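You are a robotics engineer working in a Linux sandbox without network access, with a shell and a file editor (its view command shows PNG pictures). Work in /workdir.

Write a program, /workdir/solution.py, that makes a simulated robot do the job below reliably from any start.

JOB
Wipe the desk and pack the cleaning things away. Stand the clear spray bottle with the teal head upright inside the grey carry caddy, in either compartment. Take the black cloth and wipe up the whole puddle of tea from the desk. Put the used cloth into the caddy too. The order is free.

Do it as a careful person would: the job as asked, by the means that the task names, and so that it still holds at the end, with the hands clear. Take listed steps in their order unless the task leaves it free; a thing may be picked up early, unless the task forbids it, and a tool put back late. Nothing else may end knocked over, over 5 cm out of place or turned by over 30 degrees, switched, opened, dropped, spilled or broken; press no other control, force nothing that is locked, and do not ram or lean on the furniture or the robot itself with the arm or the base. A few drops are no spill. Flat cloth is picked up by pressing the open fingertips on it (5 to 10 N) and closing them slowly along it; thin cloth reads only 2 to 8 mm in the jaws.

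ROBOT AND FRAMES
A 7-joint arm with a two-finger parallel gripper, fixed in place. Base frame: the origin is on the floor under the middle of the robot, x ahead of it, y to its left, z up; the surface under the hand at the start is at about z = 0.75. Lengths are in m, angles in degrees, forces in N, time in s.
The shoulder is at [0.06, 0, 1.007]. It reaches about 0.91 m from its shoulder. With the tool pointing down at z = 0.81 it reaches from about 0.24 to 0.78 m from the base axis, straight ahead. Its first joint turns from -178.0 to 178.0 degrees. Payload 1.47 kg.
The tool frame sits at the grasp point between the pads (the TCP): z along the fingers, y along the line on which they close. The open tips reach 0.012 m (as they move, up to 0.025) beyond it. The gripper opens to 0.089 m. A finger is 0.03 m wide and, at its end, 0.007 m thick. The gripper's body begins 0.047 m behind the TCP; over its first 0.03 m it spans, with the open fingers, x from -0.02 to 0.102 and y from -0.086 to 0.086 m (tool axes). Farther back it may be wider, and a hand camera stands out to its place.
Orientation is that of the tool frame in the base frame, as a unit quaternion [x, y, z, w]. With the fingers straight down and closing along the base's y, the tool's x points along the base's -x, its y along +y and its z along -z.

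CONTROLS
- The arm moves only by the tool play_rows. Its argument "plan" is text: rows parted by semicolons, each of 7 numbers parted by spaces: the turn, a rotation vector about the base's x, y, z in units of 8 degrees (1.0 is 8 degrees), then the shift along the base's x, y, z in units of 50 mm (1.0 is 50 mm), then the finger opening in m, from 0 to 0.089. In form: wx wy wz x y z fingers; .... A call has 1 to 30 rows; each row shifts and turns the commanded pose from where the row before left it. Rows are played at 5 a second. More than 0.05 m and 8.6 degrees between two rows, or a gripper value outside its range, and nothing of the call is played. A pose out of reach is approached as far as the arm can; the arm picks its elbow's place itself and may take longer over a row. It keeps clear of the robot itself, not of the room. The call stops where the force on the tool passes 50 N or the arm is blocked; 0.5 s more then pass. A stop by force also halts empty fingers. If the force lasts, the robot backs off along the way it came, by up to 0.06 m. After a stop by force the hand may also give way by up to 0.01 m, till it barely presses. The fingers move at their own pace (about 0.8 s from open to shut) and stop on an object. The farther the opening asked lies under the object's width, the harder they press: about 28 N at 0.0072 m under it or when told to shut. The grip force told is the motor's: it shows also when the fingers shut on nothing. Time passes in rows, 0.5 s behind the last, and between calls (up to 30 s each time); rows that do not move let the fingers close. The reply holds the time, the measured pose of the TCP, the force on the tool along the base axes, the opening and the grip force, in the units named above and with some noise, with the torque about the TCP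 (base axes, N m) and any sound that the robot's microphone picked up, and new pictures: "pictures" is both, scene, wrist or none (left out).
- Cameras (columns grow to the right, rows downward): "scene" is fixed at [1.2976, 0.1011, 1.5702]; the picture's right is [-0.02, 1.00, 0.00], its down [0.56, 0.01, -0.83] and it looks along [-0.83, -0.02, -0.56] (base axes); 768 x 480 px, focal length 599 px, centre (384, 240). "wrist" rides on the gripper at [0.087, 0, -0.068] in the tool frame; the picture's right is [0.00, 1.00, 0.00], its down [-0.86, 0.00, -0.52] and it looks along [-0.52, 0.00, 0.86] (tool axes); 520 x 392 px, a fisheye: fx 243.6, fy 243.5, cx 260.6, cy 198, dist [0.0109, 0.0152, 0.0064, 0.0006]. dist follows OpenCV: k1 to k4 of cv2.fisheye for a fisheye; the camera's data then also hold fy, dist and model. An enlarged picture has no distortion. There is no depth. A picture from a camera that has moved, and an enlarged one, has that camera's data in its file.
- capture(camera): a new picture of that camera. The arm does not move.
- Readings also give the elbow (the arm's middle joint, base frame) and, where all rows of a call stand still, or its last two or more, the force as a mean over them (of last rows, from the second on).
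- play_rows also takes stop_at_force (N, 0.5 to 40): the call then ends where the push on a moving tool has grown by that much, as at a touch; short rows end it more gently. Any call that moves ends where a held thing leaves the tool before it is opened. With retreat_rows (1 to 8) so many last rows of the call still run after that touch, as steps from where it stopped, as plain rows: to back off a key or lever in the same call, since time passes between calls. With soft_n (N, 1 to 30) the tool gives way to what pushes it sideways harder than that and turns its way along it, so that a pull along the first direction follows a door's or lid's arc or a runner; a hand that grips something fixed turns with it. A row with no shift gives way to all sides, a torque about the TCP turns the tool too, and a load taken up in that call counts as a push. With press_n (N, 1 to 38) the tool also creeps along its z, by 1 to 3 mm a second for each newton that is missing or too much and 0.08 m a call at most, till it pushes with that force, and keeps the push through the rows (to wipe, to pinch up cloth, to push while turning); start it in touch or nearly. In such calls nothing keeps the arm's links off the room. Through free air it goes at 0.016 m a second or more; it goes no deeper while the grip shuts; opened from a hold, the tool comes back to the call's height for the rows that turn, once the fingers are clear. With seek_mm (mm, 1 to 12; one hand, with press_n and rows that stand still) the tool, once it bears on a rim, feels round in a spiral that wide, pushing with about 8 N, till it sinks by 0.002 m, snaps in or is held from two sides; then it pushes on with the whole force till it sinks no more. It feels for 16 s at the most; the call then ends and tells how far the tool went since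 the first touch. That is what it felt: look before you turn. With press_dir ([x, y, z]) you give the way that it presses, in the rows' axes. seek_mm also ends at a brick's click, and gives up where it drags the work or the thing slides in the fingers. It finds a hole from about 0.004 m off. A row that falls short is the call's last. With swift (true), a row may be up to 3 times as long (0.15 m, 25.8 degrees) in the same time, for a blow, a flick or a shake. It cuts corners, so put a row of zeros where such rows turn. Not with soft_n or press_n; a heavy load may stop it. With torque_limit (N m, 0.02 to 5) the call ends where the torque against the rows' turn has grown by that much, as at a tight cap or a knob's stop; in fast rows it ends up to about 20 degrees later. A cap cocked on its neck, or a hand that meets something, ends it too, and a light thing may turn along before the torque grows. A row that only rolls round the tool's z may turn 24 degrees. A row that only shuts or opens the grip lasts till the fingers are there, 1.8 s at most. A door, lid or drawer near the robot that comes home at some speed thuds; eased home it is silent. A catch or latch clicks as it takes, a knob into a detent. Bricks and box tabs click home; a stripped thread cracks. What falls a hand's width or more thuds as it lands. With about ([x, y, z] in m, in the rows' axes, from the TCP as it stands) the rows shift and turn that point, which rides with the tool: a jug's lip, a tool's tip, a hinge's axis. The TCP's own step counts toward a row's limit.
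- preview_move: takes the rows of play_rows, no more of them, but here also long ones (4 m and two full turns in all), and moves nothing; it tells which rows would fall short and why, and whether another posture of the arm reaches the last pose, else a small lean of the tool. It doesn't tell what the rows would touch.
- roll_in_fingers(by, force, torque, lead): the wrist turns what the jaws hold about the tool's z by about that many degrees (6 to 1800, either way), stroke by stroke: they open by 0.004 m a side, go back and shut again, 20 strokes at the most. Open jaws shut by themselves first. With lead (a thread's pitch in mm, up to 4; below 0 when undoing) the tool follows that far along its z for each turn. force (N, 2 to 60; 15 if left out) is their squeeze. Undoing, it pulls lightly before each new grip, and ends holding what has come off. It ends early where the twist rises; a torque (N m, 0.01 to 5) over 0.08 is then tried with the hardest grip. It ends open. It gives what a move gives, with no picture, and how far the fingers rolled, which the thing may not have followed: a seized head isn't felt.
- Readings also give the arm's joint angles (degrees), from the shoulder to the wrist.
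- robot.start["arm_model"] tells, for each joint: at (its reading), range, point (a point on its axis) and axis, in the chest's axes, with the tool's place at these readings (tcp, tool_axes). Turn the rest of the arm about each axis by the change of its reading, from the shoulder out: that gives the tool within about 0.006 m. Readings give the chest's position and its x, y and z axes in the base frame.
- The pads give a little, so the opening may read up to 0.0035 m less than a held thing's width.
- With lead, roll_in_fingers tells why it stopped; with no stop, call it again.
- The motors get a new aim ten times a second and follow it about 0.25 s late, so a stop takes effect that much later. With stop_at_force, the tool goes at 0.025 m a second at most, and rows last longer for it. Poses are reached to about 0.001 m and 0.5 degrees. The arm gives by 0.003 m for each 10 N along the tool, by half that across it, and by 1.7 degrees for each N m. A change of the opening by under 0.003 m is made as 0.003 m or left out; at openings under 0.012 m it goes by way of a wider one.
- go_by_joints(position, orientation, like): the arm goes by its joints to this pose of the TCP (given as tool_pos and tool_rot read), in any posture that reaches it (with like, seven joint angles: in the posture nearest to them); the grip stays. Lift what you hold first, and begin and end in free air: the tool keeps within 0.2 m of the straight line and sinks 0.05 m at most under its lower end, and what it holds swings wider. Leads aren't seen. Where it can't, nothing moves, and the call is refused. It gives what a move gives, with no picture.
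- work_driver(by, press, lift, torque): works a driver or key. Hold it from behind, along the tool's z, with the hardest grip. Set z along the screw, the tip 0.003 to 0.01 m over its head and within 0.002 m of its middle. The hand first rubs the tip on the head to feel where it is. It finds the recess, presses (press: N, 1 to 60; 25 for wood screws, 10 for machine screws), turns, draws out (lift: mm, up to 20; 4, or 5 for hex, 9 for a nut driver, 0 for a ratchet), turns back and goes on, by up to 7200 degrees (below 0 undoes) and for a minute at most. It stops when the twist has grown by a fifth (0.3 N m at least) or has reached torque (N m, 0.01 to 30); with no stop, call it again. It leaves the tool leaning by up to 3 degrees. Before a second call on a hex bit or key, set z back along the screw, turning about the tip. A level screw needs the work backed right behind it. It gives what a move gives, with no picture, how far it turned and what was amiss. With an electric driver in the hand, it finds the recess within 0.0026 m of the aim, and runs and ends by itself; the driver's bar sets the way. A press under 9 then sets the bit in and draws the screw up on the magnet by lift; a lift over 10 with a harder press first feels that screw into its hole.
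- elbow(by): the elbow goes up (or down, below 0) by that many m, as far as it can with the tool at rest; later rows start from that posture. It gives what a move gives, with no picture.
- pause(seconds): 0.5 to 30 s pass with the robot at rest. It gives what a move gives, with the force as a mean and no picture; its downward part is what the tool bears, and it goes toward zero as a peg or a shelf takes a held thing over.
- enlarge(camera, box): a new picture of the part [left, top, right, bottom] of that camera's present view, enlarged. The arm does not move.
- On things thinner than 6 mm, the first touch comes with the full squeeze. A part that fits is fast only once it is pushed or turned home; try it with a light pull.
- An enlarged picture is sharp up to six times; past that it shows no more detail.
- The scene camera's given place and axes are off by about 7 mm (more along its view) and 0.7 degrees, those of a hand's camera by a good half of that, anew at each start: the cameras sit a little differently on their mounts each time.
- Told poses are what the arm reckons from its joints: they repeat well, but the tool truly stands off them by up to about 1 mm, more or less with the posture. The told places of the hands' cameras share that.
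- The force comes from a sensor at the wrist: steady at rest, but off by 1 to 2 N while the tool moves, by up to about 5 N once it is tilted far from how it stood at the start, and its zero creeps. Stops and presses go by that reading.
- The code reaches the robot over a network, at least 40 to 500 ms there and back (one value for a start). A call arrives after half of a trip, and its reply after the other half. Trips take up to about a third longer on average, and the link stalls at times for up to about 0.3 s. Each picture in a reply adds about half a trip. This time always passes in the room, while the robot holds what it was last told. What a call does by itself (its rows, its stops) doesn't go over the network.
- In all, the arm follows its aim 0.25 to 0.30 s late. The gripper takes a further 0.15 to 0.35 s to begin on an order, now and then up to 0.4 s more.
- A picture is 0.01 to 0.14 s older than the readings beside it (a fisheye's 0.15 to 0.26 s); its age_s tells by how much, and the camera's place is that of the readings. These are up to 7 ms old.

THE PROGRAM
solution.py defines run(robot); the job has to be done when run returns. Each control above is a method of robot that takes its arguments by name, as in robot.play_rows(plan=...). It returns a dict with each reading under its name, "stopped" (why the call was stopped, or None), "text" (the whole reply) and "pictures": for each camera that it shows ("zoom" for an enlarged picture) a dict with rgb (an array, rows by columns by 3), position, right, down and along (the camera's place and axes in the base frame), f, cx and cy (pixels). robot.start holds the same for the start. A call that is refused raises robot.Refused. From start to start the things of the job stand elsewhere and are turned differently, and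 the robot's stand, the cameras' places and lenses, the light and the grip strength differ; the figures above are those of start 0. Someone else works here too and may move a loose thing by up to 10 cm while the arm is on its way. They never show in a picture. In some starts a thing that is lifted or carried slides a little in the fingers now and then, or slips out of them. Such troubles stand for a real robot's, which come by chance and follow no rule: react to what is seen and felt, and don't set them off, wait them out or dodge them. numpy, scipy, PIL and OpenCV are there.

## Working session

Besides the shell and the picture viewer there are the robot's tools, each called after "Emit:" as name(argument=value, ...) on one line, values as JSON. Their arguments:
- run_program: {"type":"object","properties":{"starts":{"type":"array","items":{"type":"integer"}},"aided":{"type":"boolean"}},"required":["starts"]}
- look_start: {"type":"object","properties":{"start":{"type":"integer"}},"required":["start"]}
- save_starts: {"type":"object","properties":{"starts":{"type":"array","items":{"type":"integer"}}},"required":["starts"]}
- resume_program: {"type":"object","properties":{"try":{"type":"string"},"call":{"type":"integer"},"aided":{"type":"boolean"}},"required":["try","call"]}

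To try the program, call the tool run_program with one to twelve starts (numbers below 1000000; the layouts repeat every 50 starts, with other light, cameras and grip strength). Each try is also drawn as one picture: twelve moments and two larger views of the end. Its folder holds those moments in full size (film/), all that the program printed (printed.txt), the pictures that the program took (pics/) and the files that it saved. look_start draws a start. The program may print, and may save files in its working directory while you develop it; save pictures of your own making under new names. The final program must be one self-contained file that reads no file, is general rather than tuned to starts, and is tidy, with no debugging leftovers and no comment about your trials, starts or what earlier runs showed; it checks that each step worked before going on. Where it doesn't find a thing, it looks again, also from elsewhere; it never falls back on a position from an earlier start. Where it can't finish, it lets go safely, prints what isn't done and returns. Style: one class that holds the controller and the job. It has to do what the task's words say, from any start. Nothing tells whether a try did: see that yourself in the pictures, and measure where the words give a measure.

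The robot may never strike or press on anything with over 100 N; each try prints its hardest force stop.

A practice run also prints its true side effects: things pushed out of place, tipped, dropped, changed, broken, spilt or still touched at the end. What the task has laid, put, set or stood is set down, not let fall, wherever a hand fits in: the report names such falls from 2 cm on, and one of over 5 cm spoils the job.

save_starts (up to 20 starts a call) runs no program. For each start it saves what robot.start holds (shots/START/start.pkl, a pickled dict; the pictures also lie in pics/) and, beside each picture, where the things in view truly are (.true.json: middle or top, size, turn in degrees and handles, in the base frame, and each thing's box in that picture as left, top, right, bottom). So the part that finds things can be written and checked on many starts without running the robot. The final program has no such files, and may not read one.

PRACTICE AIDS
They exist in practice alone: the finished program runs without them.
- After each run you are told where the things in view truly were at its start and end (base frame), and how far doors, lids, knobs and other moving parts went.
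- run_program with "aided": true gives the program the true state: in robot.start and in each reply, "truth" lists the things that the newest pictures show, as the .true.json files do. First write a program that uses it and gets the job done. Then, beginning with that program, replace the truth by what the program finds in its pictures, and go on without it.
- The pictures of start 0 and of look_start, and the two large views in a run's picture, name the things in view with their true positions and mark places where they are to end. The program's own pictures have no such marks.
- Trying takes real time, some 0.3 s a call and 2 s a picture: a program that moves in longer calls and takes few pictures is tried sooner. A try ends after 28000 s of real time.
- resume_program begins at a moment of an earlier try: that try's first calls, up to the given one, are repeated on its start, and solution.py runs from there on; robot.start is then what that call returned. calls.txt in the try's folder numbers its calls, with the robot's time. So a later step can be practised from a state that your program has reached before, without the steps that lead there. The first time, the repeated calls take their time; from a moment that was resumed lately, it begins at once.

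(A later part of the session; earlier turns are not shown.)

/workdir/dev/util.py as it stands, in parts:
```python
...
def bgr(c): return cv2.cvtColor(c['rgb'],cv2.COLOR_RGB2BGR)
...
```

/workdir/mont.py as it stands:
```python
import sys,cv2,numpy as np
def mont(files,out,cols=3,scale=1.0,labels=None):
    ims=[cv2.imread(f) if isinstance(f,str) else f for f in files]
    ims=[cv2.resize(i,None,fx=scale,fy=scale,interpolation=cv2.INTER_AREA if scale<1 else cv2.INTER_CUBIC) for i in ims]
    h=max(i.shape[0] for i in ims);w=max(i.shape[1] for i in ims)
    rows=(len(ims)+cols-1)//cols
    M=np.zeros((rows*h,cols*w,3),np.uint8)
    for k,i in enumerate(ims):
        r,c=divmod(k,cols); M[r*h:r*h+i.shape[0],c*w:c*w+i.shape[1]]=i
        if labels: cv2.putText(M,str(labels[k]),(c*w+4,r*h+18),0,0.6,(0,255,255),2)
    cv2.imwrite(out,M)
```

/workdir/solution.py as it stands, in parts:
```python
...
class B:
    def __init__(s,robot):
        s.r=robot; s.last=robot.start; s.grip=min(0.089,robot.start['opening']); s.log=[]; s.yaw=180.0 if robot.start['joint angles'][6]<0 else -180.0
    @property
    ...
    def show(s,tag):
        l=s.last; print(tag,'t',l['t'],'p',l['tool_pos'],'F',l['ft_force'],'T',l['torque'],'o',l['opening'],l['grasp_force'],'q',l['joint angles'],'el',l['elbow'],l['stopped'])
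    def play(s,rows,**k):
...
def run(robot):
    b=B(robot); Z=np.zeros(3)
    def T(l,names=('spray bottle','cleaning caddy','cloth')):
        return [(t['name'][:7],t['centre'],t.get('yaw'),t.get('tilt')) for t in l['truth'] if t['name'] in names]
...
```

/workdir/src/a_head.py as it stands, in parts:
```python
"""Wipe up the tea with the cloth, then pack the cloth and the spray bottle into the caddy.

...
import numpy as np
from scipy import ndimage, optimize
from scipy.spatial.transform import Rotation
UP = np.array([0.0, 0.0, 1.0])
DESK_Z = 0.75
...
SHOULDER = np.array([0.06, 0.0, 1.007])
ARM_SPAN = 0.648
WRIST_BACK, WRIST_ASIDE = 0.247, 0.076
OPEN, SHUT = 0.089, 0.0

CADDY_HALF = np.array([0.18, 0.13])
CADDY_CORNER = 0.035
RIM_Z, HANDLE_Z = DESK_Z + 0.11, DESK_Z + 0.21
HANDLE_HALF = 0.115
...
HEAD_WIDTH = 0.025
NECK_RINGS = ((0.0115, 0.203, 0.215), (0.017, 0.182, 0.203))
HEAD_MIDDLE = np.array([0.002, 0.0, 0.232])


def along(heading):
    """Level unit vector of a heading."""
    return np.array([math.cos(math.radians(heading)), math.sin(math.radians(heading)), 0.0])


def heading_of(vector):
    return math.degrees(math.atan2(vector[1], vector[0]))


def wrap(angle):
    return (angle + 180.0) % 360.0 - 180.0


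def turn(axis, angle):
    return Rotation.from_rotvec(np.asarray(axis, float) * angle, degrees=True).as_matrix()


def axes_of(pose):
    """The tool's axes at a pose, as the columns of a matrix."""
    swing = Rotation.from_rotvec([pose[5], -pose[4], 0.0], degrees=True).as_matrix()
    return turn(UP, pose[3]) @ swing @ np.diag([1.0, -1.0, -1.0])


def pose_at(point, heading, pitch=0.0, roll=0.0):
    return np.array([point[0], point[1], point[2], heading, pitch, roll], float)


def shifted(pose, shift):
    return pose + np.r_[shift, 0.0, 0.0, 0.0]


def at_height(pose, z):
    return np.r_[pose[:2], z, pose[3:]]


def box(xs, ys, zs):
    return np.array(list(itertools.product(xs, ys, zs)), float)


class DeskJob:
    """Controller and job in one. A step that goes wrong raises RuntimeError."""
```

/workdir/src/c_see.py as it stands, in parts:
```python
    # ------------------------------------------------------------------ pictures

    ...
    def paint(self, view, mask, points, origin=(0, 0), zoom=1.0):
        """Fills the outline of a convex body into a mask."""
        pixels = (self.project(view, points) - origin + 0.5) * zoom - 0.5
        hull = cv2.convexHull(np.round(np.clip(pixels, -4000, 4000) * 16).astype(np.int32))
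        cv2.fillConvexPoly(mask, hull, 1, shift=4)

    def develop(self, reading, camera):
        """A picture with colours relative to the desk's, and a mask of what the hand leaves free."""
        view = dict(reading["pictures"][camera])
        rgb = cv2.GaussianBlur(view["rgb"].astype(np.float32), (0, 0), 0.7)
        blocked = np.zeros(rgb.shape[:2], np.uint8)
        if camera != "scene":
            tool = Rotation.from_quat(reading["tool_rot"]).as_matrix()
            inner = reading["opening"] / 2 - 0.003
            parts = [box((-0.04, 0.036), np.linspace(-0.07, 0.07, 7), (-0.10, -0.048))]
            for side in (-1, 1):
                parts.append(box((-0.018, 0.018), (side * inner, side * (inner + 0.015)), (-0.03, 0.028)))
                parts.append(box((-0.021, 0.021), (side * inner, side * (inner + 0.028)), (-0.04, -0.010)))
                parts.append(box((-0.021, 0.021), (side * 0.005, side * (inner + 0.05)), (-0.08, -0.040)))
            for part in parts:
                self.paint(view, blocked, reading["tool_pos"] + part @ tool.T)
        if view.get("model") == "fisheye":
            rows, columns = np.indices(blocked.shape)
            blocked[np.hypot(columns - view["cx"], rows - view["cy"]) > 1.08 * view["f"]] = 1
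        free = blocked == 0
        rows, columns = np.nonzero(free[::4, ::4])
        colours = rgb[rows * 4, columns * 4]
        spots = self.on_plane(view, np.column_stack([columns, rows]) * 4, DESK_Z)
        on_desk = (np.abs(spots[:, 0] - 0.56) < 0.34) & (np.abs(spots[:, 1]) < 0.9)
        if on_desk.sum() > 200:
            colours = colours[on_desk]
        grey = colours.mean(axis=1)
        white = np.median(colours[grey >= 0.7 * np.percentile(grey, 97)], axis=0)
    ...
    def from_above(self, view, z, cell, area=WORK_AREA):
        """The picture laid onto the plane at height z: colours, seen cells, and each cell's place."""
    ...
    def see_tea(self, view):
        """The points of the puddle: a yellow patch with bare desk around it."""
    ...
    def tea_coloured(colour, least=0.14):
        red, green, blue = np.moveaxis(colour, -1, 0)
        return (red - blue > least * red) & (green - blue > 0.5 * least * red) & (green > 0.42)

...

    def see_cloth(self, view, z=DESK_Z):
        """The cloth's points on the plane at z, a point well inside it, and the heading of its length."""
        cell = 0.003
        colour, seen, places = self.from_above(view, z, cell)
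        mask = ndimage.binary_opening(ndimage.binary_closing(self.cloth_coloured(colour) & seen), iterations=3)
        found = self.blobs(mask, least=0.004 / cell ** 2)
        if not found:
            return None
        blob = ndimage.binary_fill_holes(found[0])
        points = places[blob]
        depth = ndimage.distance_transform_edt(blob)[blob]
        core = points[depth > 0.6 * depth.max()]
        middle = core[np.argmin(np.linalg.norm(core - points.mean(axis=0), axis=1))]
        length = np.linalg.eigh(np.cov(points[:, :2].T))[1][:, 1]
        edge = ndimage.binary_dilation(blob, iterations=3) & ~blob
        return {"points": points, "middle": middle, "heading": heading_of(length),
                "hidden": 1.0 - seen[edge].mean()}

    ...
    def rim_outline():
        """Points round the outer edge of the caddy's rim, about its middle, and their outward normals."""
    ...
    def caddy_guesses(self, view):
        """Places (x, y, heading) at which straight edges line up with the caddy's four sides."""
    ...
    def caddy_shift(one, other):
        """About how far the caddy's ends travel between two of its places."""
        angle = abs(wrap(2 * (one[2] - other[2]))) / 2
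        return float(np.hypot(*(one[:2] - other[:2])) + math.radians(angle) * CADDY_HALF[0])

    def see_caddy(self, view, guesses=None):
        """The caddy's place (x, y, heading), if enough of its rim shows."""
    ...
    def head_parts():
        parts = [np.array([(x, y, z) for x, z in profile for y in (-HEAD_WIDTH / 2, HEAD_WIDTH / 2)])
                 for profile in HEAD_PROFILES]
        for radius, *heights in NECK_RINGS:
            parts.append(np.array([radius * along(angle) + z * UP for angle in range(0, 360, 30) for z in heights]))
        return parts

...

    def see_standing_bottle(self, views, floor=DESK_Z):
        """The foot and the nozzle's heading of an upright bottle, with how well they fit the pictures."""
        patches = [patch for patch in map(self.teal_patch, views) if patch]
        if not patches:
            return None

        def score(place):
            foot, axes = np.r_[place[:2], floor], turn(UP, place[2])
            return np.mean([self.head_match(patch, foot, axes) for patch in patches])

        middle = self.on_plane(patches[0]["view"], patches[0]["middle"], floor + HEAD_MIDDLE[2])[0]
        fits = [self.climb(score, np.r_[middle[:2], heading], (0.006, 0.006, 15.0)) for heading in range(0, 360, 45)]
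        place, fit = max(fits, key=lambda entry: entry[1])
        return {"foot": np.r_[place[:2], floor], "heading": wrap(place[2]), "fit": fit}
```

View /workdir/v/a.png

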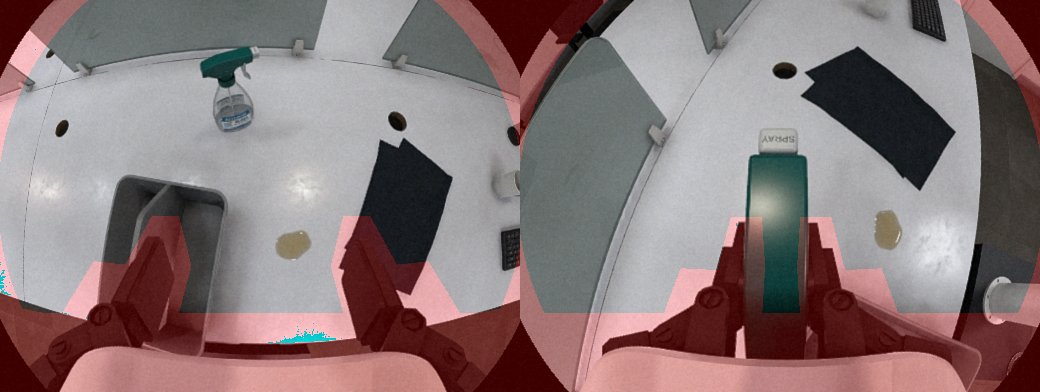

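```bash
cd /workdir; python3 - <<'E'
s=open('src/c_see.py').read()
a=s.index('    def develop('); b=s.index('        free = blocked == 0')
s=s[:a]+'''    def develop(self, picture):
        """A picture with colours relative to the desk's, and a mask of what the hand leaves free."""
        view = dict(picture)
        rgb = cv2.GaussianBlur(view["rgb"].astype(np.float32), (0, 0), 0.7)
        blocked = np.zeros(rgb.shape[:2], np.uint8)
        if np.linalg.norm(view["position"] - self.pose[:3]) < 0.2:
            inner = self.now["opening"] / 2 - 0.003
            tip = 0.029 - 0.012 * (self.now["opening"] / OPEN) ** 2
            parts = [box((-0.04, 0.026), np.linspace(-0.07, 0.07, 7), (-0.10, -0.048))]
            for side in (-1, 1):
                parts.append(box((-0.018, 0.018), (side * inner, side * (inner + 0.015)), (-0.03, tip)))
                parts.append(box((-0.019, 0.019), (side * inner, side * (inner + 0.024)), (-0.05, tip - 0.035)))
                parts.append(box((-0.018, 0.018), (side * inner, side * (inner + 0.05)), (-0.08, tip - 0.066)))
            for part in parts:
                self.paint(view, blocked, self.pose[:3] + part @ axes_of(self.pose).T)
        if view.get("model") == "fisheye":
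            rows, columns = np.indices(blocked.shape)
            blocked[np.hypot(columns - view["cx"], rows - view["cy"]) > 1.12 * view["f"]] = 1
'''+s[b:]
open('src/c_see.py','w').write(s)
s=open('src/a_head.py').read()
s=s.replace('''HEAD_MIDDLE = np.array([0.002, 0.0, 0.232])
''','''HEAD_MIDDLE = np.array([0.002, 0.0, 0.232])
HEAD_GRIP_Z = 0.238

# Loads as balls (drop below the grasp point, radius).
BOTTLE_LOAD = ((0.07, 0.045), (0.13, 0.05), (0.195, 0.055))
CLOTH_LOAD = ((0.06, 0.04), (0.13, 0.07))
CLOTH_HANG = 0.22
''')
open('src/a_head.py','w').write(s)
E
cat > src/b_move.py <<'E'
    def __init__(self, robot):
        self.robot = robot
        self.now = robot.start
        self.heading = -math.copysign(180.0, self.now["joint angles"][6])
        self.grip = OPEN
        self.load = ()
        self.rim = self.rim_outline()
        self.head = self.head_parts()
        self.caddy = None
        self.bottle = None
        self.tea = None
        self.cloth_side = None

    # ------------------------------------------------------------------ moving

    @property
    def pose(self):
        """The measured pose; the heading runs on past 180 degrees, as the last joint does."""
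        level = Rotation.from_quat(self.now["tool_rot"]) * Rotation.from_rotvec([math.pi, 0.0, 0.0])
        quaternion = level.as_quat()
        heading = self.heading + wrap(2 * heading_of(quaternion[[3, 2]]) - self.heading)
        roll, pitch, _ = (Rotation.from_matrix(turn(UP, -heading)) * level).as_rotvec(degrees=True)
        return pose_at(self.now["tool_pos"], heading, -pitch, roll)

    def play(self, rows, **options):
        """Plays rows (turn in degrees, shift in m, opening) and tells why they stopped, if they did."""
        for first in range(0, len(rows), 30):
            plan = ";".join(" ".join(f"{value:.5f}" for value in (*spin / 8.0, *shift / 0.05, opening))
                            for spin, shift, opening in rows[first:first + 30])
            self.now = self.robot.play_rows(plan=plan, **options)
            self.heading = self.pose[3]
            if self.now["stopped"]:
                return self.now["stopped"]
        return None

    @staticmethod
    def between(start, goal, step, degrees):
        count = max(np.linalg.norm(goal[:3] - start[:3]) / step, np.linalg.norm(goal[3:] - start[3:]) / degrees)
        return np.linspace(start, goal, max(math.ceil(count), 1) + 1)

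    def rows_through(self, goals, step):
        rows, start = [], self.pose
        for goal in goals:
            poses = self.between(start, goal, step, min(8.0, 250.0 * step))
            for one, other in zip(poses, poses[1:]):
                spin = Rotation.from_matrix(axes_of(other) @ axes_of(one).T).as_rotvec(degrees=True)
                rows.append((spin, other[:3] - one[:3], self.grip))
            start = goal
        return rows

    def rest(self, count):
        return [(np.zeros(3), np.zeros(3), self.grip)] * count

    def move(self, *goals, step=0.035):
        """Goes in straight lines through the goals and checks that the last was reached."""
        for _ in range(2):
            stopped = self.play(self.rows_through(goals, step) + self.rest(1))
            if stopped:
                raise RuntimeError(f"a move ended early: {stopped}")
            error = self.pose - goals[-1]
            if np.linalg.norm(error[:3]) < 0.004 and np.linalg.norm(error[3:]) < 2.0:
                return
            goals = goals[-1:]
        raise RuntimeError("the arm fell short of a pose")

    def feel(self, goal, force):
        """Goes slowly toward the goal and tells whether it touched something on the way."""
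        return bool(self.play(self.rows_through([goal], 0.02), stop_at_force=force))

    def set_grip(self, opening, rows=1, **options):
        openings = np.linspace(self.now["opening"], opening, rows + 1)[1:].clip(SHUT, OPEN)
        self.grip = opening
        return self.play([(np.zeros(3), np.zeros(3), value) for value in openings] + self.rest(3), **options)

    # ------------------------------------------------------------------ planning

    @staticmethod
    def wrist_at(pose):
        """Where the forearm ends when the wrist's offset is turned toward the shoulder."""
        fingers = axes_of(pose)[:, 2]
        inward = SHOULDER - pose[:3]
        inward -= (inward @ fingers) * fingers
        return pose[:3] - WRIST_BACK * fingers + WRIST_ASIDE * inward / (np.linalg.norm(inward) + 1e-9)

    def slack(self, pose):
        """How far the pose lies inside what the arm reaches with ease."""
        span = np.linalg.norm(self.wrist_at(pose) - SHOULDER)
        winding = abs(pose[3] - heading_of(pose[:3] - SHOULDER))
        return min(ARM_SPAN - span, span - 0.19, (125.0 - winding) * 0.002)

    @staticmethod
    def facing(point, heading):
        """The same heading, wound to lie nearest to the direction from the shoulder to the point."""
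        outward = heading_of(point - SHOULDER)
        return outward + wrap(heading - outward)

    def in_caddy(self, x, y, z):
        return np.r_[self.caddy[:2], z] + x * along(self.caddy[2]) + y * along(self.caddy[2] + 90)

    def about_caddy(self, points):
        return (np.atleast_2d(points) - np.r_[self.caddy[:2], 0.0]) @ turn(UP, self.caddy[2])

    def caddy_distance(self, points):
        """Distance of points from the caddy's walls and from its divider with the handle."""
        x, y, z = np.abs(self.about_caddy(points)).T
        beyond = np.column_stack([x, y]) - CADDY_HALF + CADDY_CORNER
        outside = np.linalg.norm(np.maximum(beyond, 0.0), axis=1) + np.minimum(beyond.max(axis=1), 0.0) - CADDY_CORNER
        wall = 0.003 + np.clip(RIM_Z - z, 0.0, None) * 0.15
        walls = np.hypot(np.maximum(np.abs(outside + wall) - 0.003, 0.0), np.maximum(z - RIM_Z, 0.0))
        slope = (HANDLE_Z - RIM_Z) / (CADDY_HALF[0] - HANDLE_HALF)
        over = np.max([z - HANDLE_Z, x - CADDY_HALF[0],
                       (z - HANDLE_Z + slope * (x - HANDLE_HALF)) / math.hypot(1.0, slope)], axis=0)
        return np.minimum(walls, np.hypot(np.maximum(y - 0.006, 0.0), np.maximum(over, 0.0)))

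    def room(self, pose, opening=None, load=(), mind_bottle=True):
        """The least gap between the hand, the arm or the load and the caddy or the standing bottle."""
        half = (self.now["opening"] if opening is None else opening) / 2
        balls = [(0.087, 0.0, -0.075, 0.028), (0.0, 0.0, -0.17, 0.045), (0.0, 0.0, -0.24, 0.05)]
        for side in (-1, 1):
            balls += [(0.0, side * half, 0.008, 0.017), (0.0, side * (half + 0.005), -0.025, 0.02),
                      (0.0, side * (half + 0.018), -0.06, 0.025), (0.0, side * 0.015, -0.085, 0.038),
                      (0.0, side * 0.012, -0.125, 0.04)]
        balls = np.array(balls)
        centres = np.vstack([pose[:3] + balls[:, :3] @ axes_of(pose).T, np.linspace(self.wrist_at(pose), SHOULDER, 9),
                             *(pose[:3] - drop * UP for drop, _ in load)])
        radii = np.r_[balls[:, 3], np.full(9, 0.055), [radius for _, radius in load]]
        gaps = np.full(len(radii), 1.0)
        if self.caddy is not None:
            gaps = self.caddy_distance(centres)
        if self.bottle is not None and mind_bottle:
            offset = centres - self.bottle["foot"]
            gaps = np.minimum(gaps, np.hypot(np.maximum(np.hypot(offset[:, 0], offset[:, 1]) - 0.066, 0.0),
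                                             np.maximum(offset[:, 2] - 0.256, 0.0)))
        return float((gaps - radii).min())

    def leg_cost(self, start, goal):
        """Length of a straight move, with penalties for passing close to things or to the end of reach."""
        poses = self.between(start, goal, 0.03, 15.0)[1:]
        slack = min(self.slack(pose) for pose in poses)
        room = min(self.room(pose, load=self.load) for pose in poses)
        return (np.linalg.norm(goal[:3] - start[:3]) + 0.001 * abs(goal[3] - start[3])
                + 300.0 * max(0.004 - slack, 0.0) + 100.0 * max(0.01 - room, 0.0) + 10.0 * max(0.06 - room, 0.0))

    def perches(self, pose, z):
        """Poses at height z from which a pose may be entered, or to which it may be left."""
        outward = heading_of(pose[:3] - SHOULDER)
        for back, share in ((0.0, 0.0), (0.0, 0.7), (0.08, 0.0), (0.08, 0.7), (0.18, 0.5)):
            perch = shifted(at_height(pose, max(z, pose[2])), -back * along(outward))
            perch[3] += share * (outward - pose[3])
            if self.slack(perch) > 0.004:
                yield perch

    def travel(self, goal):
        """Takes the hand and its load to the goal, over the caddy and the bottle where need be."""
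        start = self.pose
        routes = [(self.leg_cost(start, goal), [goal])]
        for z in (1.15, 1.24) if self.load else (1.10,):
            exits = [(self.leg_cost(start, perch), perch) for perch in self.perches(start, z)]
            entries = [(self.leg_cost(perch, goal), perch) for perch in self.perches(goal, z)]
            routes += [(cost + self.leg_cost(perch, goal), [perch, goal]) for cost, perch in exits]
            routes += [(out + self.leg_cost(one, other) + into, [one, other, goal])
                       for (out, one), (into, other) in itertools.product(exits, entries)]
        for pose in min(routes, key=lambda route: route[0])[1]:
            if np.abs((pose - self.pose) / [0.002, 0.002, 0.002, 1.0, 1.0, 1.0]).max() > 1.0:
                self.move(pose, step=0.03 if self.load else 0.04)

    def viewpoint(self, target, height, back=0.0):
        """A pose from which the hand camera, at this height, sees the target clear of the fingers."""
        outward = heading_of(target - SHOULDER)
        for retreat in np.arange(back, back + 0.5, 0.02):
            camera = np.r_[target[:2], height] - retreat * along(outward)
            pitch = 20.0 + math.degrees(math.atan2(retreat, height - target[2]))
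            pose = pose_at(camera, outward, min(pitch, 65.0))
            pose[:3] -= axes_of(pose) @ [0.087, 0.0, -0.068]
            if self.slack(pose) > 0.02:
                return pose
        return SURVEY_POSES[0]

E
cat > src/d_job.py <<'E'
    # ------------------------------------------------------------------ looking

    def look(self, camera="wrist"):
        return self.develop(self.robot.capture(camera=camera)["pictures"][camera])

    def search(self, see, name, near=None):
        """What see finds in a picture: from over its last known place, else from elsewhere."""
        poses = list(SURVEY_POSES) if near is None else [self.viewpoint(near, 1.30), *SURVEY_POSES]
        for pose in poses:
            self.travel(at_height(pose, max(pose[2], 1.24)) if self.load else pose)
            found = see(self.look())
            if found is not None:
                return found
        found = see(self.look("scene"))
        if found is None:
            raise RuntimeError(f"the {name} was not found")
        return found

    def track_caddy(self, view, widely=True):
        """Updates the caddy's place from a picture and tells how far it shifted; None if it isn't seen."""
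        guesses = [] if self.caddy is None else [self.caddy]
        caddy = self.see_caddy(view, guesses + (self.caddy_guesses(view) if widely else []))
        if caddy is None:
            return None
        before = caddy if self.caddy is None else self.caddy
        caddy[2] = before[2] + wrap(2 * (caddy[2] - before[2])) / 2
        self.caddy = caddy
        return self.caddy_shift(caddy, before)

    def find_caddy(self):
        near = None if self.caddy is None else self.in_caddy(0.0, 0.0, RIM_Z)
        self.search(self.track_caddy, "caddy", near)

    def survey(self):
        first = self.develop(self.robot.start["pictures"]["wrist"])
        self.move(pose_at(SURVEY_POSES[0][:3], 0.0), step=0.04)
        self.move(SURVEY_POSES[0])
        view = self.look()
        if self.track_caddy(view) is None and self.track_caddy(first) is None:
            self.find_caddy()
        self.bottle = self.see_standing_bottle([view])
        self.tea = self.see_tea(view)
        if self.tea is None:
            self.tea = self.search(self.see_tea, "puddle")
        return self.see_cloth(view)

    # ------------------------------------------------------------------ the cloth

    def clear_pose(self, point, headings, opening, reach=0.0):
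        """A pose at the point with the fingers near upright, in reach and well clear of things."""
        def cost(pose):
            room = self.room(pose, opening) - reach
            slack = min(self.slack(pose), self.slack(shifted(pose, 0.1 * UP)))
            return (100.0 * max(0.015 - slack, 0.0) + 20.0 * max(0.04 - room, 0.0) + 0.01 * np.hypot(*pose[4:])
                    + 0.001 * abs(pose[3] - heading_of(point - SHOULDER)))

        return min((pose_at(point, self.facing(point, heading), pitch)
                    for heading in headings for pitch in (0.0, 10.0, 20.0, 30.0)), key=cost)

    def holds_cloth(self):
        return 0.0015 < self.now["opening"] < 0.03

    def pick_cloth(self, seen):
        """Pinches the cloth up by its middle."""
        self.set_grip(OPEN)
        cloth = self.search(self.see_cloth, "cloth", None if seen is None else seen["middle"])
        for _ in range(4):
            pinch = self.clear_pose(cloth["middle"] + 0.02 * UP, (cloth["heading"], cloth["heading"] + 180), OPEN)
            self.travel(at_height(pinch, DESK_Z + 0.17))
            again = self.see_cloth(self.look())
            if again is not None and self.covered(again["points"], cloth["points"]) > 0.93:
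                break
            cloth = self.search(self.see_cloth, "cloth", cloth["middle"])
        self.move(at_height(pinch, DESK_Z + 0.05))
        if not self.feel(at_height(pinch, DESK_Z + 0.003), 4.0):
            raise RuntimeError("the fingers did not reach the cloth")
        self.play(self.rest(4), press_n=7.0)
        self.set_grip(SHUT, rows=20, press_n=7.0)
        self.load = CLOTH_LOAD
        self.move(at_height(pinch, DESK_Z + CLOTH_HANG + 0.07), step=0.02)
        if not self.holds_cloth():
            raise RuntimeError("the pinch missed the cloth")

    @staticmethod
    def covered(points, by):
        """The share of the points that lie on or right beside the other points."""
        return float((spatial.cKDTree(by[:, :2]).query(points[::10, :2])[0] < 0.012).mean())

    def wipe(self, tea):
        """Presses the cloth onto the tea and works over all of it in rows."""
        middle = tea.mean(axis=0)
        extent = np.linalg.norm(tea - middle, axis=1).max()
        pose = self.clear_pose(middle + 0.03 * UP, range(-90, 91, 15), SHUT, reach=extent)
        self.travel(at_height(pose, DESK_Z + CLOTH_HANG + 0.07))
        self.track_caddy(self.look())
        pose = self.clear_pose(middle + 0.03 * UP, range(-90, 91, 15), SHUT, reach=extent)
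        self.move(at_height(pose, self.pose[2]), at_height(pose, DESK_Z + 0.07), step=0.02)
        if not self.feel(at_height(pose, DESK_Z + 0.015), 4.0):
            raise RuntimeError("the cloth did not reach the desk")
        pose = at_height(pose, self.pose[2])
        spiral = [shifted(pose, min(extent, 0.02 * angle / 360) * along(angle))
                  for angle in np.arange(30.0, 360.0 * (extent / 0.02 + 1.0), 30.0)]
        spiral = [spot for spot in spiral if self.room(spot, SHUT) > 0.008]
        stopped = self.play(self.rows_through([*spiral, pose], 0.015), press_n=6.0)
        self.move(at_height(pose, DESK_Z + CLOTH_HANG + 0.07), step=0.02)
        if stopped:
            raise RuntimeError(f"the wiping ended early: {stopped}")

    def tea_left(self):
        """The tea that still shows round the puddle's place, seen from beside it."""
        middle = self.tea.mean(axis=0)
        area = ((middle[0] - 0.13, middle[0] + 0.13), (middle[1] - 0.13, middle[1] + 0.13))
        outward = heading_of(middle - SHOULDER)
        for aside in (-0.20, -0.28, 0.20):
            spot = middle + aside * along(outward + 90) + (CLOTH_HANG + 0.09) * UP
            self.travel(pose_at(spot, outward, 10.0))
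            colour, seen, places = self.from_above(self.look(), DESK_Z, 0.002, area)
            near = np.linalg.norm(places - middle, axis=2) < 0.06
            left = ndimage.binary_opening(self.tea_coloured(colour, least=0.07) & seen)
            if left.sum() >= 6:
                return places[left]
            if (seen & (colour.min(axis=2) > 0.45))[near].mean() > 0.97:
                return None
        raise RuntimeError("the puddle's place can't be seen")

    def cloth_spot(self, side):
        """The cost and the pose for setting the cloth down in one compartment."""
        options = []
        for flip, x, pitch, lean in itertools.product((0, 180), (0.0, -0.05, 0.05), (0.0, 15.0, 30.0),
                                                      (10.0, 0.0, -12.0, -25.0, -38.0)):
            point = self.in_caddy(x, side * 0.066, DESK_Z + 0.09)
            pose = pose_at(point, self.facing(point, self.caddy[2] + flip), pitch, lean * side * (1 if flip else -1))
            slack = min(self.slack(pose), self.slack(at_height(pose, RIM_Z + CLOTH_HANG + 0.02)))
            if slack < -0.05:
                continue
            while self.room(pose, 0.03) < 0.012 and pose[2] < 1.1:
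                pose[2] += 0.01
            cost = (100.0 * max(0.012 - slack, 0.0) + 5.0 * (pose[2] - point[2]) + 0.003 * pitch + abs(x)
                    + 0.003 * abs(lean - 10.0) + 0.0005 * abs(pose[3] - heading_of(point - SHOULDER)))
            options.append((cost, pose))
        return min(options, key=lambda option: option[0], default=(math.inf, None))

    def pack_cloth(self):
        """Lowers the hanging cloth along the divider into one compartment and lets go there."""
        self.find_caddy()
        side = min((-1, 1), key=lambda s: self.cloth_spot(s)[0] + self.bottle_spot(-s, 45.0)[0])
        for _ in range(3):
            pose = self.cloth_spot(side)[1]
            inward = -side * along(self.caddy[2] + 90)
            top = at_height(pose, RIM_Z + CLOTH_HANG + 0.02)
            self.travel(top)
            shift = self.track_caddy(self.look())
            if shift is None:
                self.find_caddy()
            elif shift < 0.02:
                break
        pose = self.cloth_spot(side)[1]
        leaning = shifted(at_height(pose, top[2]), 0.025 * inward)
        self.move(leaning, at_height(leaning, HANDLE_Z + 0.06), at_height(pose, HANDLE_Z + 0.03), step=0.015)
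        self.feel(pose, 6.0)
        self.look()
        self.set_grip(0.03)
        self.load = ()
        self.cloth_side = side
        self.move(at_height(self.pose, HANDLE_Z + 0.09), step=0.02)
        self.set_grip(OPEN)
        self.travel(self.viewpoint(self.in_caddy(0.0, side * 0.06, RIM_Z), 1.25))
        self.track_caddy(self.look())

    # ------------------------------------------------------------------ the bottle

    def head_grasp(self, bottle):
        """A pose with the head between the pads. Where a square hold is out of reach it is
        askew, and the closing jaws turn the bottle on its foot."""
        options = []
        for flip, pitch, skew in itertools.product((0, 180), (45.0, 55.0, 65.0), np.arange(-44.0, 45.0, 4.0)):
            point = bottle["foot"] + HEAD_GRIP_Z * UP + (0.022 * along(bottle["heading"]) if flip else 0.0)
            pose = pose_at(point, self.facing(point, bottle["heading"] + flip + skew), pitch)
            if min(self.slack(pose), self.slack(shifted(pose, 0.025 * UP))) > 0.012:
                options.append((abs(skew) + 1.5 * pitch + 0.2 * flip, pose))
        for _, pose in sorted(options, key=lambda option: option[0]):
            if self.room(pose, OPEN, mind_bottle=False) > 0.01:
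                return pose
        raise RuntimeError("the bottle is out of reach")

    def pick_bottle(self):
        self.set_grip(OPEN)
        self.travel(SURVEY_POSES[0] if self.bottle is None else self.viewpoint(self.bottle["foot"] + 0.2 * UP, 1.22, 0.2))
        view = self.look()
        self.track_caddy(view)
        self.bottle = self.see_standing_bottle([view])
        for _ in range(4):
            if self.bottle is None or self.bottle["fit"] < 0.7:
                self.bottle = self.search(lambda picture: self.see_standing_bottle([picture]), "bottle")
            grasp = self.head_grasp(self.bottle)
            self.travel(shifted(grasp, -0.10 * axes_of(grasp)[:, 2]))
            before, self.bottle = self.bottle, self.see_standing_bottle([self.look()])
            if (self.bottle is not None and np.linalg.norm(self.bottle["foot"] - before["foot"]) < 0.02
                    and abs(wrap(self.bottle["heading"] - before["heading"])) < 15.0):
                break
        else:
            raise RuntimeError("the bottle's place stays uncertain")
        grasp = self.head_grasp(self.bottle)
        self.move(shifted(grasp, -0.09 * axes_of(grasp)[:, 2]), step=0.02)
        self.move(grasp, step=0.012)
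        self.look()
        self.set_grip(SHUT, rows=12)
        if not self.holds_bottle():
            raise RuntimeError("the jaws missed the bottle's head")
        self.bottle, self.load = None, BOTTLE_LOAD
        self.move(shifted(grasp, 0.025 * UP), step=0.01)
        self.look()

    def holds_bottle(self):
        return abs(self.now["opening"] - HEAD_WIDTH) < 0.008

    def bottle_spot(self, side, pitch):
        """The cost and the hand's pose for standing the bottle in one compartment."""
        options = []
        for flip, x, skew in itertools.product((0, 180), (0.0, -0.04, 0.04, -0.075, 0.075), (0, -12, 12, -24, 24)):
            point = self.in_caddy(x, side * 0.056, DESK_Z + 0.004 + HEAD_GRIP_Z)
            pose = pose_at(point, self.facing(point, self.caddy[2] + flip + skew), pitch)
            slack = min(self.slack(pose), self.slack(shifted(pose, 0.15 * UP)))
            options.append((100.0 * max(0.012 - slack, 0.0) + 3.0 * max(0.07 - slack, 0.0) + abs(x)
                            + 0.01 * abs(skew), pose))
        return min(options, key=lambda option: option[0])

    def pack_bottle(self):
        side, pitch = -self.cloth_side, self.pose[4]
        for _ in range(3):
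            pose = self.bottle_spot(side, pitch)[1]
            top = shifted(pose, 0.15 * UP)
            self.travel(top)
            shift = self.track_caddy(self.look())
            if shift is None or shift < 0.02:
                break
        pose = self.bottle_spot(side, pitch)[1]
        self.move(shifted(pose, 0.14 * UP), step=0.02)
        self.feel(shifted(pose, -0.015 * UP), 3.0)
        self.look()
        self.set_grip(0.07, rows=4)
        self.load = ()
        self.move(shifted(self.pose, 0.08 * UP - 0.03 * axes_of(pose)[:, 2]), step=0.02)
        self.bottle = self.see_standing_bottle([self.look()])

    # ------------------------------------------------------------------ the job

    def run(self):
        self.pick_cloth(self.survey())
        tea = self.tea
        for _ in range(4):
            self.wipe(tea)
            tea = self.tea_left()
            if tea is None:
                break
        self.pack_cloth()
        self.pick_bottle()
        self.pack_bottle()
        self.travel(SURVEY_POSES[0])
        self.look()


def run(robot):
    DeskJob(robot).run()
E
python3 - <<'E'
s=open('/workdir/src/a_head.py').read()
s=s.replace("from scipy import ndimage, optimize","from scipy import ndimage, optimize, spatial")
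s=s.replace("OPEN, SHUT = 0.089, 0.0\n","""OPEN, SHUT = 0.089, 0.0
SURVEY_POSES = np.array([(0.42, 0.0, 1.25, 0.0, 32.0, 0.0), (0.36, 0.28, 1.25, 45.0, 30.0, 0.0),
                         (0.36, -0.28, 1.25, -45.0, 30.0, 0.0), (0.58, 0.0, 1.25, 0.0, 45.0, 0.0)])
""")
open('/workdir/src/a_head.py','w').write(s)
E
cat > dev/wrap.py <<'E'


# ---- development wrapper
def run(robot):
    import pickle, sys, traceback
    log=[]; txt=open('trace.txt','w'); seen={}
    def note(*a): print(*a,file=txt,flush=True)
    class Proxy:
        start=robot.start; Refused=robot.Refused
        def __getattr__(s,name):
            def call(**k):
                st=[f.name for f in traceback.extract_stack()[:-1] if f.filename.endswith('solution.py') and f.name not in('play','run','call','<lambda>','inner')]
                r=getattr(robot,name)(**k); tag='/'.join(st)
                if r.get('pictures'):
                    log.append((tag,dict(r,**{x:job.now[x] for x in('tool_pos','tool_rot','opening','t')})))
                    for t in r.get('truth',[]):
                        if t['name'] in('spray bottle','cleaning caddy','cloth'):
                            v=(t['centre'],t.get('yaw'),t.get('tilt'),t.get('top_z'))
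                            if seen.get(t['name'])!=v: note('    TRUTH',t['name'],*v); seen[t['name']]=v
                    note('  pic',len(log)-1,tag)
                elif 'tool_pos' in r:
                    old=job.now; job.now=r; p=job.pose; job.now=old
                    note('%.1f'%r['t'],tag,{x:y for x,y in k.items() if x!='plan'} or '','%.3f %.3f %.3f %.0f %.0f %.0f'%tuple(p),'F',r['ft_force'],'o',r['opening'],r['grasp_force'],'q',[round(q) for q in r['joint angles']],'elz %.2f'%r['elbow'][2],(r['stopped'] or '')[:110],r.get('sound') or '')
                return r
            return call
    job=DeskJob(Proxy())
    def spy(name,fmt):
        f=getattr(job,name)
        def inner(*a,**k):
            r=f(*a,**k); note('   ',name,None if r is None else fmt(r)); return r
        setattr(job,name,inner)
    spy('track_caddy',lambda r:'%.3f %s'%(r,np.round(job.caddy,3).tolist()))
    spy('see_standing_bottle',lambda r:'%s %.0f fit %.2f'%(np.round(r['foot'],3).tolist(),r['heading'],r['fit']))
    spy('see_cloth',lambda r:'%s %.0f area %.3f hid %.2f'%(np.round(r['middle'],3).tolist(),r['heading'],len(r['points'])*9e-6,r['hidden']))
    spy('tea_left',lambda r:'%s %d'%(np.round(r.mean(0),3).tolist(),len(r)))
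    job.note=note
    try: job.run()
    except Exception as e:
        note(traceback.format_exc()); print('EXC',repr(e)[:200])
    try: Proxy().capture(camera='scene')
    finally: pickle.dump(log,open('log.pkl','wb'))
E
cat > build.sh <<'E'
#!/bin/bash
cd /workdir; cat src/a_head.py src/b_move.py src/c_see.py src/d_job.py > final.py
if [ "$1" = final ]; then cp final.py solution.py; else cat final.py dev/wrap.py $1 > solution.py; fi
python3 -m py_compile solution.py
E
chmod +x build.sh; ./build.sh
```

```text
(no output)
```

Emit:
run_program(starts=[8], aided=true)

```text
start 8: the program ran to its end; ended at 15 s after 4 calls; force stops 0; side effects: none; picture: runs/007_start8/film.png
truly, at the start (base frame, m): spray bottle middle [0.764, 0.119, 0.85], turned -71.0 degrees; cleaning caddy middle [0.427, 0.226, 0.855], turned -161.0 degrees; cloth middle [0.521, -0.336, 0.752], its own corners [[0.391, -0.14, 0.751], [0.44, -0.154, 0.751], [0.745, -0.361, 0.751], [0.731, -0.278, 0.751]], 54% lying open
truly, at the end (base frame, m): spray bottle middle [0.764, 0.119, 0.85], turned -71.0 degrees; cleaning caddy middle [0.427, 0.226, 0.855], turned -161.0 degrees; cloth middle [0.521, -0.336, 0.752], its own corners [[0.391, -0.14, 0.751], [0.44, -0.154, 0.751], [0.745, -0.361, 0.751], [0.731, -0.278, 0.751]], 54% lying open; spray nozzle middle [0.783, 0.063, 0.995], turned to 0.0 degrees (shut 0.0, open 90.0)
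truly, parts that move: spray nozzle turns from 0 (shut) to 90 (open) degrees: 0 at the start, 0 to 0 on the way, 0 at the end
EXC RuntimeError('the arm fell short of a pose')
```

```bash
cd /workdir; cut -c1-190 runs/007_start8/trace.txt | sed 's/ q \[.*elz/ elz/'
```

```text
5.4 survey/move  0.419 0.000 1.251 -360 0 -0 F [-0.1, 0.2, 0.1] o 0.0888 0.0 elz 1.30  
13.0 survey/move  0.419 -0.001 1.251 -482 -0 0 F [-0.2, 0.1, -0.4] o 0.0888 0.1 elz 1.17  
14.5 survey/move  0.420 0.000 1.251 -482 -0 0 F [-0.1, 0.2, -0.3] o 0.0888 0.1 elz 1.17  
Traceback (most recent call last):
  File "solution.py", line 832, in run
    try: job.run()
         ~~~~~~~^^
  File "solution.py", line 780, in run
    self.pick_cloth(self.survey())
                    ~~~~~~~~~~~^^
  File "solution.py", line 567, in survey
    self.move(pose_at(SURVEY_POSES[0][:3], 0.0), step=0.04)
    ~~~~~~~~~^^^^^^^^^^^^^^^^^^^^^^^^^^^^^^^^^^^^^^^^^^^^^^
  File "solution.py", line 152, in move
    raise RuntimeError("the arm fell short of a pose")
RuntimeError: the arm fell short of a pose

    TRUTH spray bottle [0.764, 0.119, 0.85] -71.0 0 None
    TRUTH cleaning caddy [0.427, 0.226, 0.855] -161.0 0 None
    TRUTH cloth [0.521, -0.336, 0.752] None None 0.762
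  pic 0 
```

```bash
cd /workdir; python3 - <<'E'
s=open('src/b_move.py').read()
s=s.replace('''            plan = ";".join(" ".join(f"{value:.5f}" for value in (*spin / 8.0, *shift / 0.05, opening))
                            for spin, shift, opening in rows[first:first + 30])
            self.now = self.robot.play_rows(plan=plan, **options)
            self.heading = self.pose[3]
''','''            batch = rows[first:first + 30]
            plan = ";".join(" ".join(f"{value:.5f}" for value in (*spin / 8.0, *shift / 0.05, opening))
                            for spin, shift, opening in batch)
            self.now = self.robot.play_rows(plan=plan, **options)
            self.heading += sum(spin[2] for spin, _, _ in batch) / 2
            self.heading = self.pose[3]
''')
open('src/b_move.py','w').write(s)
E
./build.sh
cat > dev/tr.sh <<'E'
#!/bin/bash
# compact trace of a run
cut -c1-230 /workdir/runs/$1/trace.txt | sed 's/ q \[.*elz [0-9.]*//; s/stopped in row/ROW/; s/the force on the tool changed by as much.*/touch/'
E
chmod +x dev/tr.sh
```

```text
(no output)
```

Emit:
run_program(starts=[8], aided=true)

```text
start 8: the program ran to its end; ended at 137 s after 63 calls; force stops 0; side effects: none; picture: runs/008_start8/film.png
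truly, at the start (base frame, m): spray bottle middle [0.764, 0.119, 0.85], turned -71.0 degrees; cleaning caddy middle [0.427, 0.226, 0.855], turned -161.0 degrees; cloth middle [0.521, -0.336, 0.752], its own corners [[0.391, -0.14, 0.751], [0.44, -0.154, 0.751], [0.745, -0.361, 0.751], [0.731, -0.278, 0.751]], 54% lying open
truly, at the end (base frame, m): spray bottle middle [0.421, 0.289, 0.854], turned 18.0 degrees; cleaning caddy middle [0.427, 0.227, 0.855], turned -161.0 degrees; cloth middle [0.436, 0.167, 0.785], its own corners [[0.399, 0.192, 0.755], [0.435, 0.182, 0.759], [0.476, 0.196, 0.755], [0.416, 0.204, 0.758]], 11% lying open; spray head middle [0.425, 0.29, 0.888], turned 18.0 degrees; spray nozzle middle [0.477, 0.307, 0.999], turned to 0.0 degrees (shut 0.0, open 90.0); spray trigger middle [0.455, 0.3, 0.964], turned to -0.0 degrees (shut 0.0, open 19.0)
truly, parts that move: spray nozzle turns from 0 (shut) to 90 (open) degrees: 0 at the start, 0 to 0 on the way, 0 at the end; spray trigger turns from 0 (shut) to 19 (open) degrees: -0 at the start, -0 to -0 on the way, -0 at the end
```

```bash
cd /workdir; dev/tr.sh 008_start8; cat > dev/logv.py <<'E'
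import sys; sys.path.insert(0,'/workdir/dev')
from util import *
# usage: logv.py height cols run[:i,j,k] ...
H=int(sys.argv[1]); cols=int(sys.argv[2]); ims=[];lb=[]
for a in sys.argv[3:]:
    r,_,sel=a.partition(':'); L=pickle.load(open('/workdir/runs/'+r+'/log.pkl','rb'))
    idx=range(len(L)) if not sel else ([int(x) for x in sel.split(',')] if sel[0] in '-0123456789' else [i for i,(t,l) in enumerate(L) if sel in t])
    for i in idx:
        t,l=L[i]
        for k,c in l['pictures'].items():
            im=bgr(c); s=min(H/im.shape[0],H*1.33/im.shape[1]); ims.append(cv2.resize(im,None,fx=s,fy=s,interpolation=cv2.INTER_AREA)); lb.append('%s:%d %s'%(r.split('start')[1],i,t.split('/')[0]))
mont(ims,'/workdir/v/a.png',cols,1,lb)
E
python3 dev/logv.py 240 5 008_start8
```

```text
5.4 survey/move  0.419 0.000 1.251 -360 0 -0 F [-0.1, 0.2, 0.1] o 0.0888 0.0  
7.6 survey/move  0.420 0.000 1.250 0 32 0 F [0.0, -0.2, 0.1] o 0.0888 0.1  
    TRUTH spray bottle [0.764, 0.119, 0.85] -71.0 0 None
    TRUTH cleaning caddy [0.427, 0.226, 0.855] -161.0 0 None
    TRUTH cloth [0.521, -0.336, 0.752] None None 0.762
  pic 0 survey/look
    track_caddy 0.000 [0.442, 0.237, 18.817]
    see_standing_bottle [0.781, 0.121, 0.75] -73 fit 0.90
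    see_cloth [0.544, -0.335, 0.75] 146 area 0.089 hid 0.13
9.9 pick_cloth/set_grip  0.420 0.000 1.250 0 32 0 F [0.1, -0.2, -0.1] o 0.0888 0.0  
12.5 pick_cloth/search/travel/move  0.495 -0.302 1.206 -35 20 -0 F [0.1, -0.2, -0.2] o 0.0888 0.1  
  pic 1 pick_cloth/search/look
    see_cloth [0.535, -0.335, 0.75] 152 area 0.095 hid 0.00
15.0 pick_cloth/travel/move  0.535 -0.335 0.920 -28 0 0 F [0.3, -0.1, -0.2] o 0.0888 0.1  
  pic 2 pick_cloth/look
    see_cloth [0.52, -0.326, 0.75] 153 area 0.088 hid 0.34
16.8 pick_cloth/move  0.536 -0.335 0.800 -28 0 0 F [-0.2, 0.1, -0.1] o 0.0888 0.0  
19.1 pick_cloth/feel {'stop_at_force': 4.0} 0.535 -0.335 0.766 -28 0 -0 F [0.1, 0.0, 0.9] o 0.0888 0.1 ROW 3: touch
20.5 pick_cloth {'press_n': 7.0} 0.536 -0.336 0.765 -28 0 -0 F [-1.1, 0.5, 7.3] o 0.0891 0.5  
26.9 pick_cloth/set_grip {'press_n': 7.0} 0.536 -0.336 0.778 -28 0 -0 F [0.8, -0.3, 7.0] o 0.0043 28.2  
30.5 pick_cloth/move  0.533 -0.334 1.035 -28 -0 -0 F [0.2, 0.2, 0.1] o 0.0043 27.7  
31.5 pick_cloth/move  0.535 -0.334 1.040 -28 -0 -0 F [-0.1, 0.3, -0.6] o 0.0043 27.3  
34.5 wipe/travel/move  0.460 -0.023 1.040 -75 0 0 F [0.1, 0.2, -0.5] o 0.0043 28.0  
    TRUTH cloth [0.46, -0.021, 0.948] None None 1.042
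  pic 3 wipe/look
    track_caddy 0.012 [0.437, 0.231, 17.471]
38.4 wipe/move  0.460 -0.023 0.820 -75 0 0 F [0.1, 0.1, -0.1] o 0.0041 27.5  
40.9 wipe/feel {'stop_at_force': 4.0} 0.461 -0.024 0.782 -75 0 0 F [0.3, -0.1, 1.7] o 0.0043 28.0 ROW 3: touch
47.5 wipe {'press_n': 6.0} 0.497 -0.034 0.780 -75 0 0 F [-0.5, -0.9, 5.5] o 0.0043 27.7  
54.2 wipe {'press_n': 6.0} 0.462 -0.022 0.780 -74 -0 0 F [1.4, 0.8, 5.5] o 0.0043 28.3  
57.8 wipe/move  0.458 -0.024 1.037 -75 0 -0 F [0.4, 0.4, -0.4] o 0.0043 27.6  
60.6 tea_left/travel/move  0.448 -0.223 1.060 -4 10 -0 F [0.2, 0.7, -0.6] o 0.0041 27.4  
    TRUTH cloth [0.449, -0.217, 0.968] None None 1.064
  pic 4 tea_left/look
    tea_left None
64.8 pack_cloth/find_caddy/search/travel/move  0.386 0.200 1.241 32 20 0 F [0.5, 0.0, -0.7] o 0.0041 28.1  
    TRUTH cloth [0.391, 0.201, 1.149] None None 1.248
  pic 5 pack_cloth/find_caddy/search/look
    track_caddy 0.005 [0.436, 0.234, 18.136]
67.7 pack_cloth/travel/move  0.457 0.171 1.100 18 -0 10 F [0.0, 0.2, -0.5] o 0.0041 28.0  
    TRUTH cloth [0.444, 0.175, 1.008] None None 1.103
  pic 6 pack_cloth/look
    track_caddy 0.012 [0.426, 0.228, 18.233]
71.5 pack_cloth/move  0.447 0.165 0.990 18 -0 10 F [0.5, 0.5, -0.5] o 0.0041 27.9  
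77.6 pack_cloth/feel {'stop_at_force': 6.0} 0.447 0.166 0.851 18 -0 10 F [0.2, 0.3, 0.2] o 0.0041 27.6  
    TRUTH cloth [0.439, 0.164, 0.787] None None 0.854
  pic 7 pack_cloth/look
79.5 pack_cloth/set_grip  0.447 0.166 0.851 19 0 10 F [0.1, 0.3, -0.1] o 0.03 0.1  
82.3 pack_cloth/move  0.447 0.165 1.050 18 0 10 F [0.3, 0.2, 0.0] o 0.03 0.0  
84.7 pack_cloth/set_grip  0.447 0.165 1.050 18 0 10 F [0.4, 0.2, 0.0] o 0.0888 0.1  
86.3 pack_cloth/travel/move  0.392 0.148 1.157 24 20 0 F [0.5, 0.3, -0.2] o 0.0888 0.0  
    TRUTH cleaning caddy [0.427, 0.227, 0.855] -161.0 0 None
    TRUTH cloth [0.436, 0.167, 0.785] None None 0.852
  pic 8 pack_cloth/look
    track_caddy 0.016 [0.439, 0.235, 18.678]
88.3 pick_bottle/set_grip  0.392 0.148 1.157 24 20 -0 F [0.6, 0.1, -0.5] o 0.0888 0.1  
90.3 pick_bottle/travel/move  0.592 0.090 1.109 10 57 -0 F [0.5, 0.1, -0.2] o 0.0888 0.1  
  pic 9 pick_bottle/look
    track_caddy 0.008 [0.435, 0.24, 19.298]
    see_standing_bottle [0.774, 0.123, 0.75] -72 fit 0.92
93.9 pick_bottle/travel/move  0.738 0.184 1.059 -59 45 -0 F [0.4, 0.2, -0.3] o 0.0888 0.1  
  pic 10 pick_bottle/look
    see_standing_bottle [0.751, 0.16, 0.75] 110 fit 0.65
98.1 pick_bottle/search/travel/move  0.421 0.000 1.252 0 32 -0 F [0.8, 0.2, 0.1] o 0.0888 0.0  
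  pic 11 pick_bottle/search/look
    see_standing_bottle [0.783, 0.122, 0.75] -72 fit 0.91
101.4 pick_bottle/travel/move  0.744 0.180 1.057 -56 45 -0 F [1.2, 0.4, -0.7] o 0.0888 0.0  
  pic 12 pick_bottle/look
    see_standing_bottle [0.767, 0.117, 0.75] -72 fit 0.71
102.8 pick_bottle/move  0.737 0.174 1.053 -64 45 0 F [0.6, 0.0, -0.4] o 0.0888 0.0  
105.2 pick_bottle/move  0.767 0.117 0.987 -64 45 0 F [0.4, 0.1, -0.3] o 0.0888 0.1  
  pic 13 pick_bottle/look
111.9 pick_bottle/set_grip  0.767 0.117 0.988 -64 45 0 F [0.7, 0.2, 1.6] o 0.0248 27.2  
113.2 pick_bottle/move  0.767 0.117 1.012 -64 45 0 F [0.7, 0.5, -2.6] o 0.0248 26.8  
    TRUTH spray bottle [0.766, 0.119, 0.874] -64.0 0 None
  pic 14 pick_bottle/look
116.0 pack_bottle/travel/move  0.688 0.103 1.239 -13 45 0 F [0.7, -0.3, -2.6] o 0.0248 26.5  
119.2 pack_bottle/travel/move  0.416 0.293 1.241 20 45 -0 F [0.7, 0.0, -2.5] o 0.0248 26.8  
120.8 pack_bottle/travel/move  0.417 0.293 1.142 19 45 0 F [0.6, -0.2, -2.6] o 0.0248 26.6  
    TRUTH spray bottle [0.415, 0.293, 1.005] 19.0 0 None
  pic 15 pack_bottle/look
    track_caddy 0.009 [0.439, 0.236, 18.206]
122.5 pack_bottle/move  0.421 0.290 1.132 18 45 0 F [0.9, -0.1, -2.4] o 0.0248 27.3  
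129.1 pack_bottle/feel {'stop_at_force': 3.0} 0.422 0.289 0.992 18 45 0 F [0.5, -0.1, -2.7] o 0.0248 26.7 ROW 8: touch
    TRUTH spray bottle [0.42, 0.289, 0.854] 18.0 0 None
  pic 16 pack_bottle/look
132.2 pack_bottle/set_grip  0.422 0.289 0.991 18 45 0 F [0.6, -0.3, -0.1] o 0.0699 0.0  
134.1 pack_bottle/move  0.402 0.283 1.093 18 45 0 F [0.7, 0.0, -0.2] o 0.0699 0.0  
    TRUTH spray bottle [0.421, 0.289, 0.854] 18.0 0 None
  pic 17 pack_bottle/look
    see_standing_bottle [0.424, 0.293, 0.75] 17 fit 0.96
137.0 travel/move  0.420 0.000 1.250 0 32 -0 F [0.7, 0.0, -0.5] o 0.0699 0.1  
  pic 18 look
  pic 19 
```

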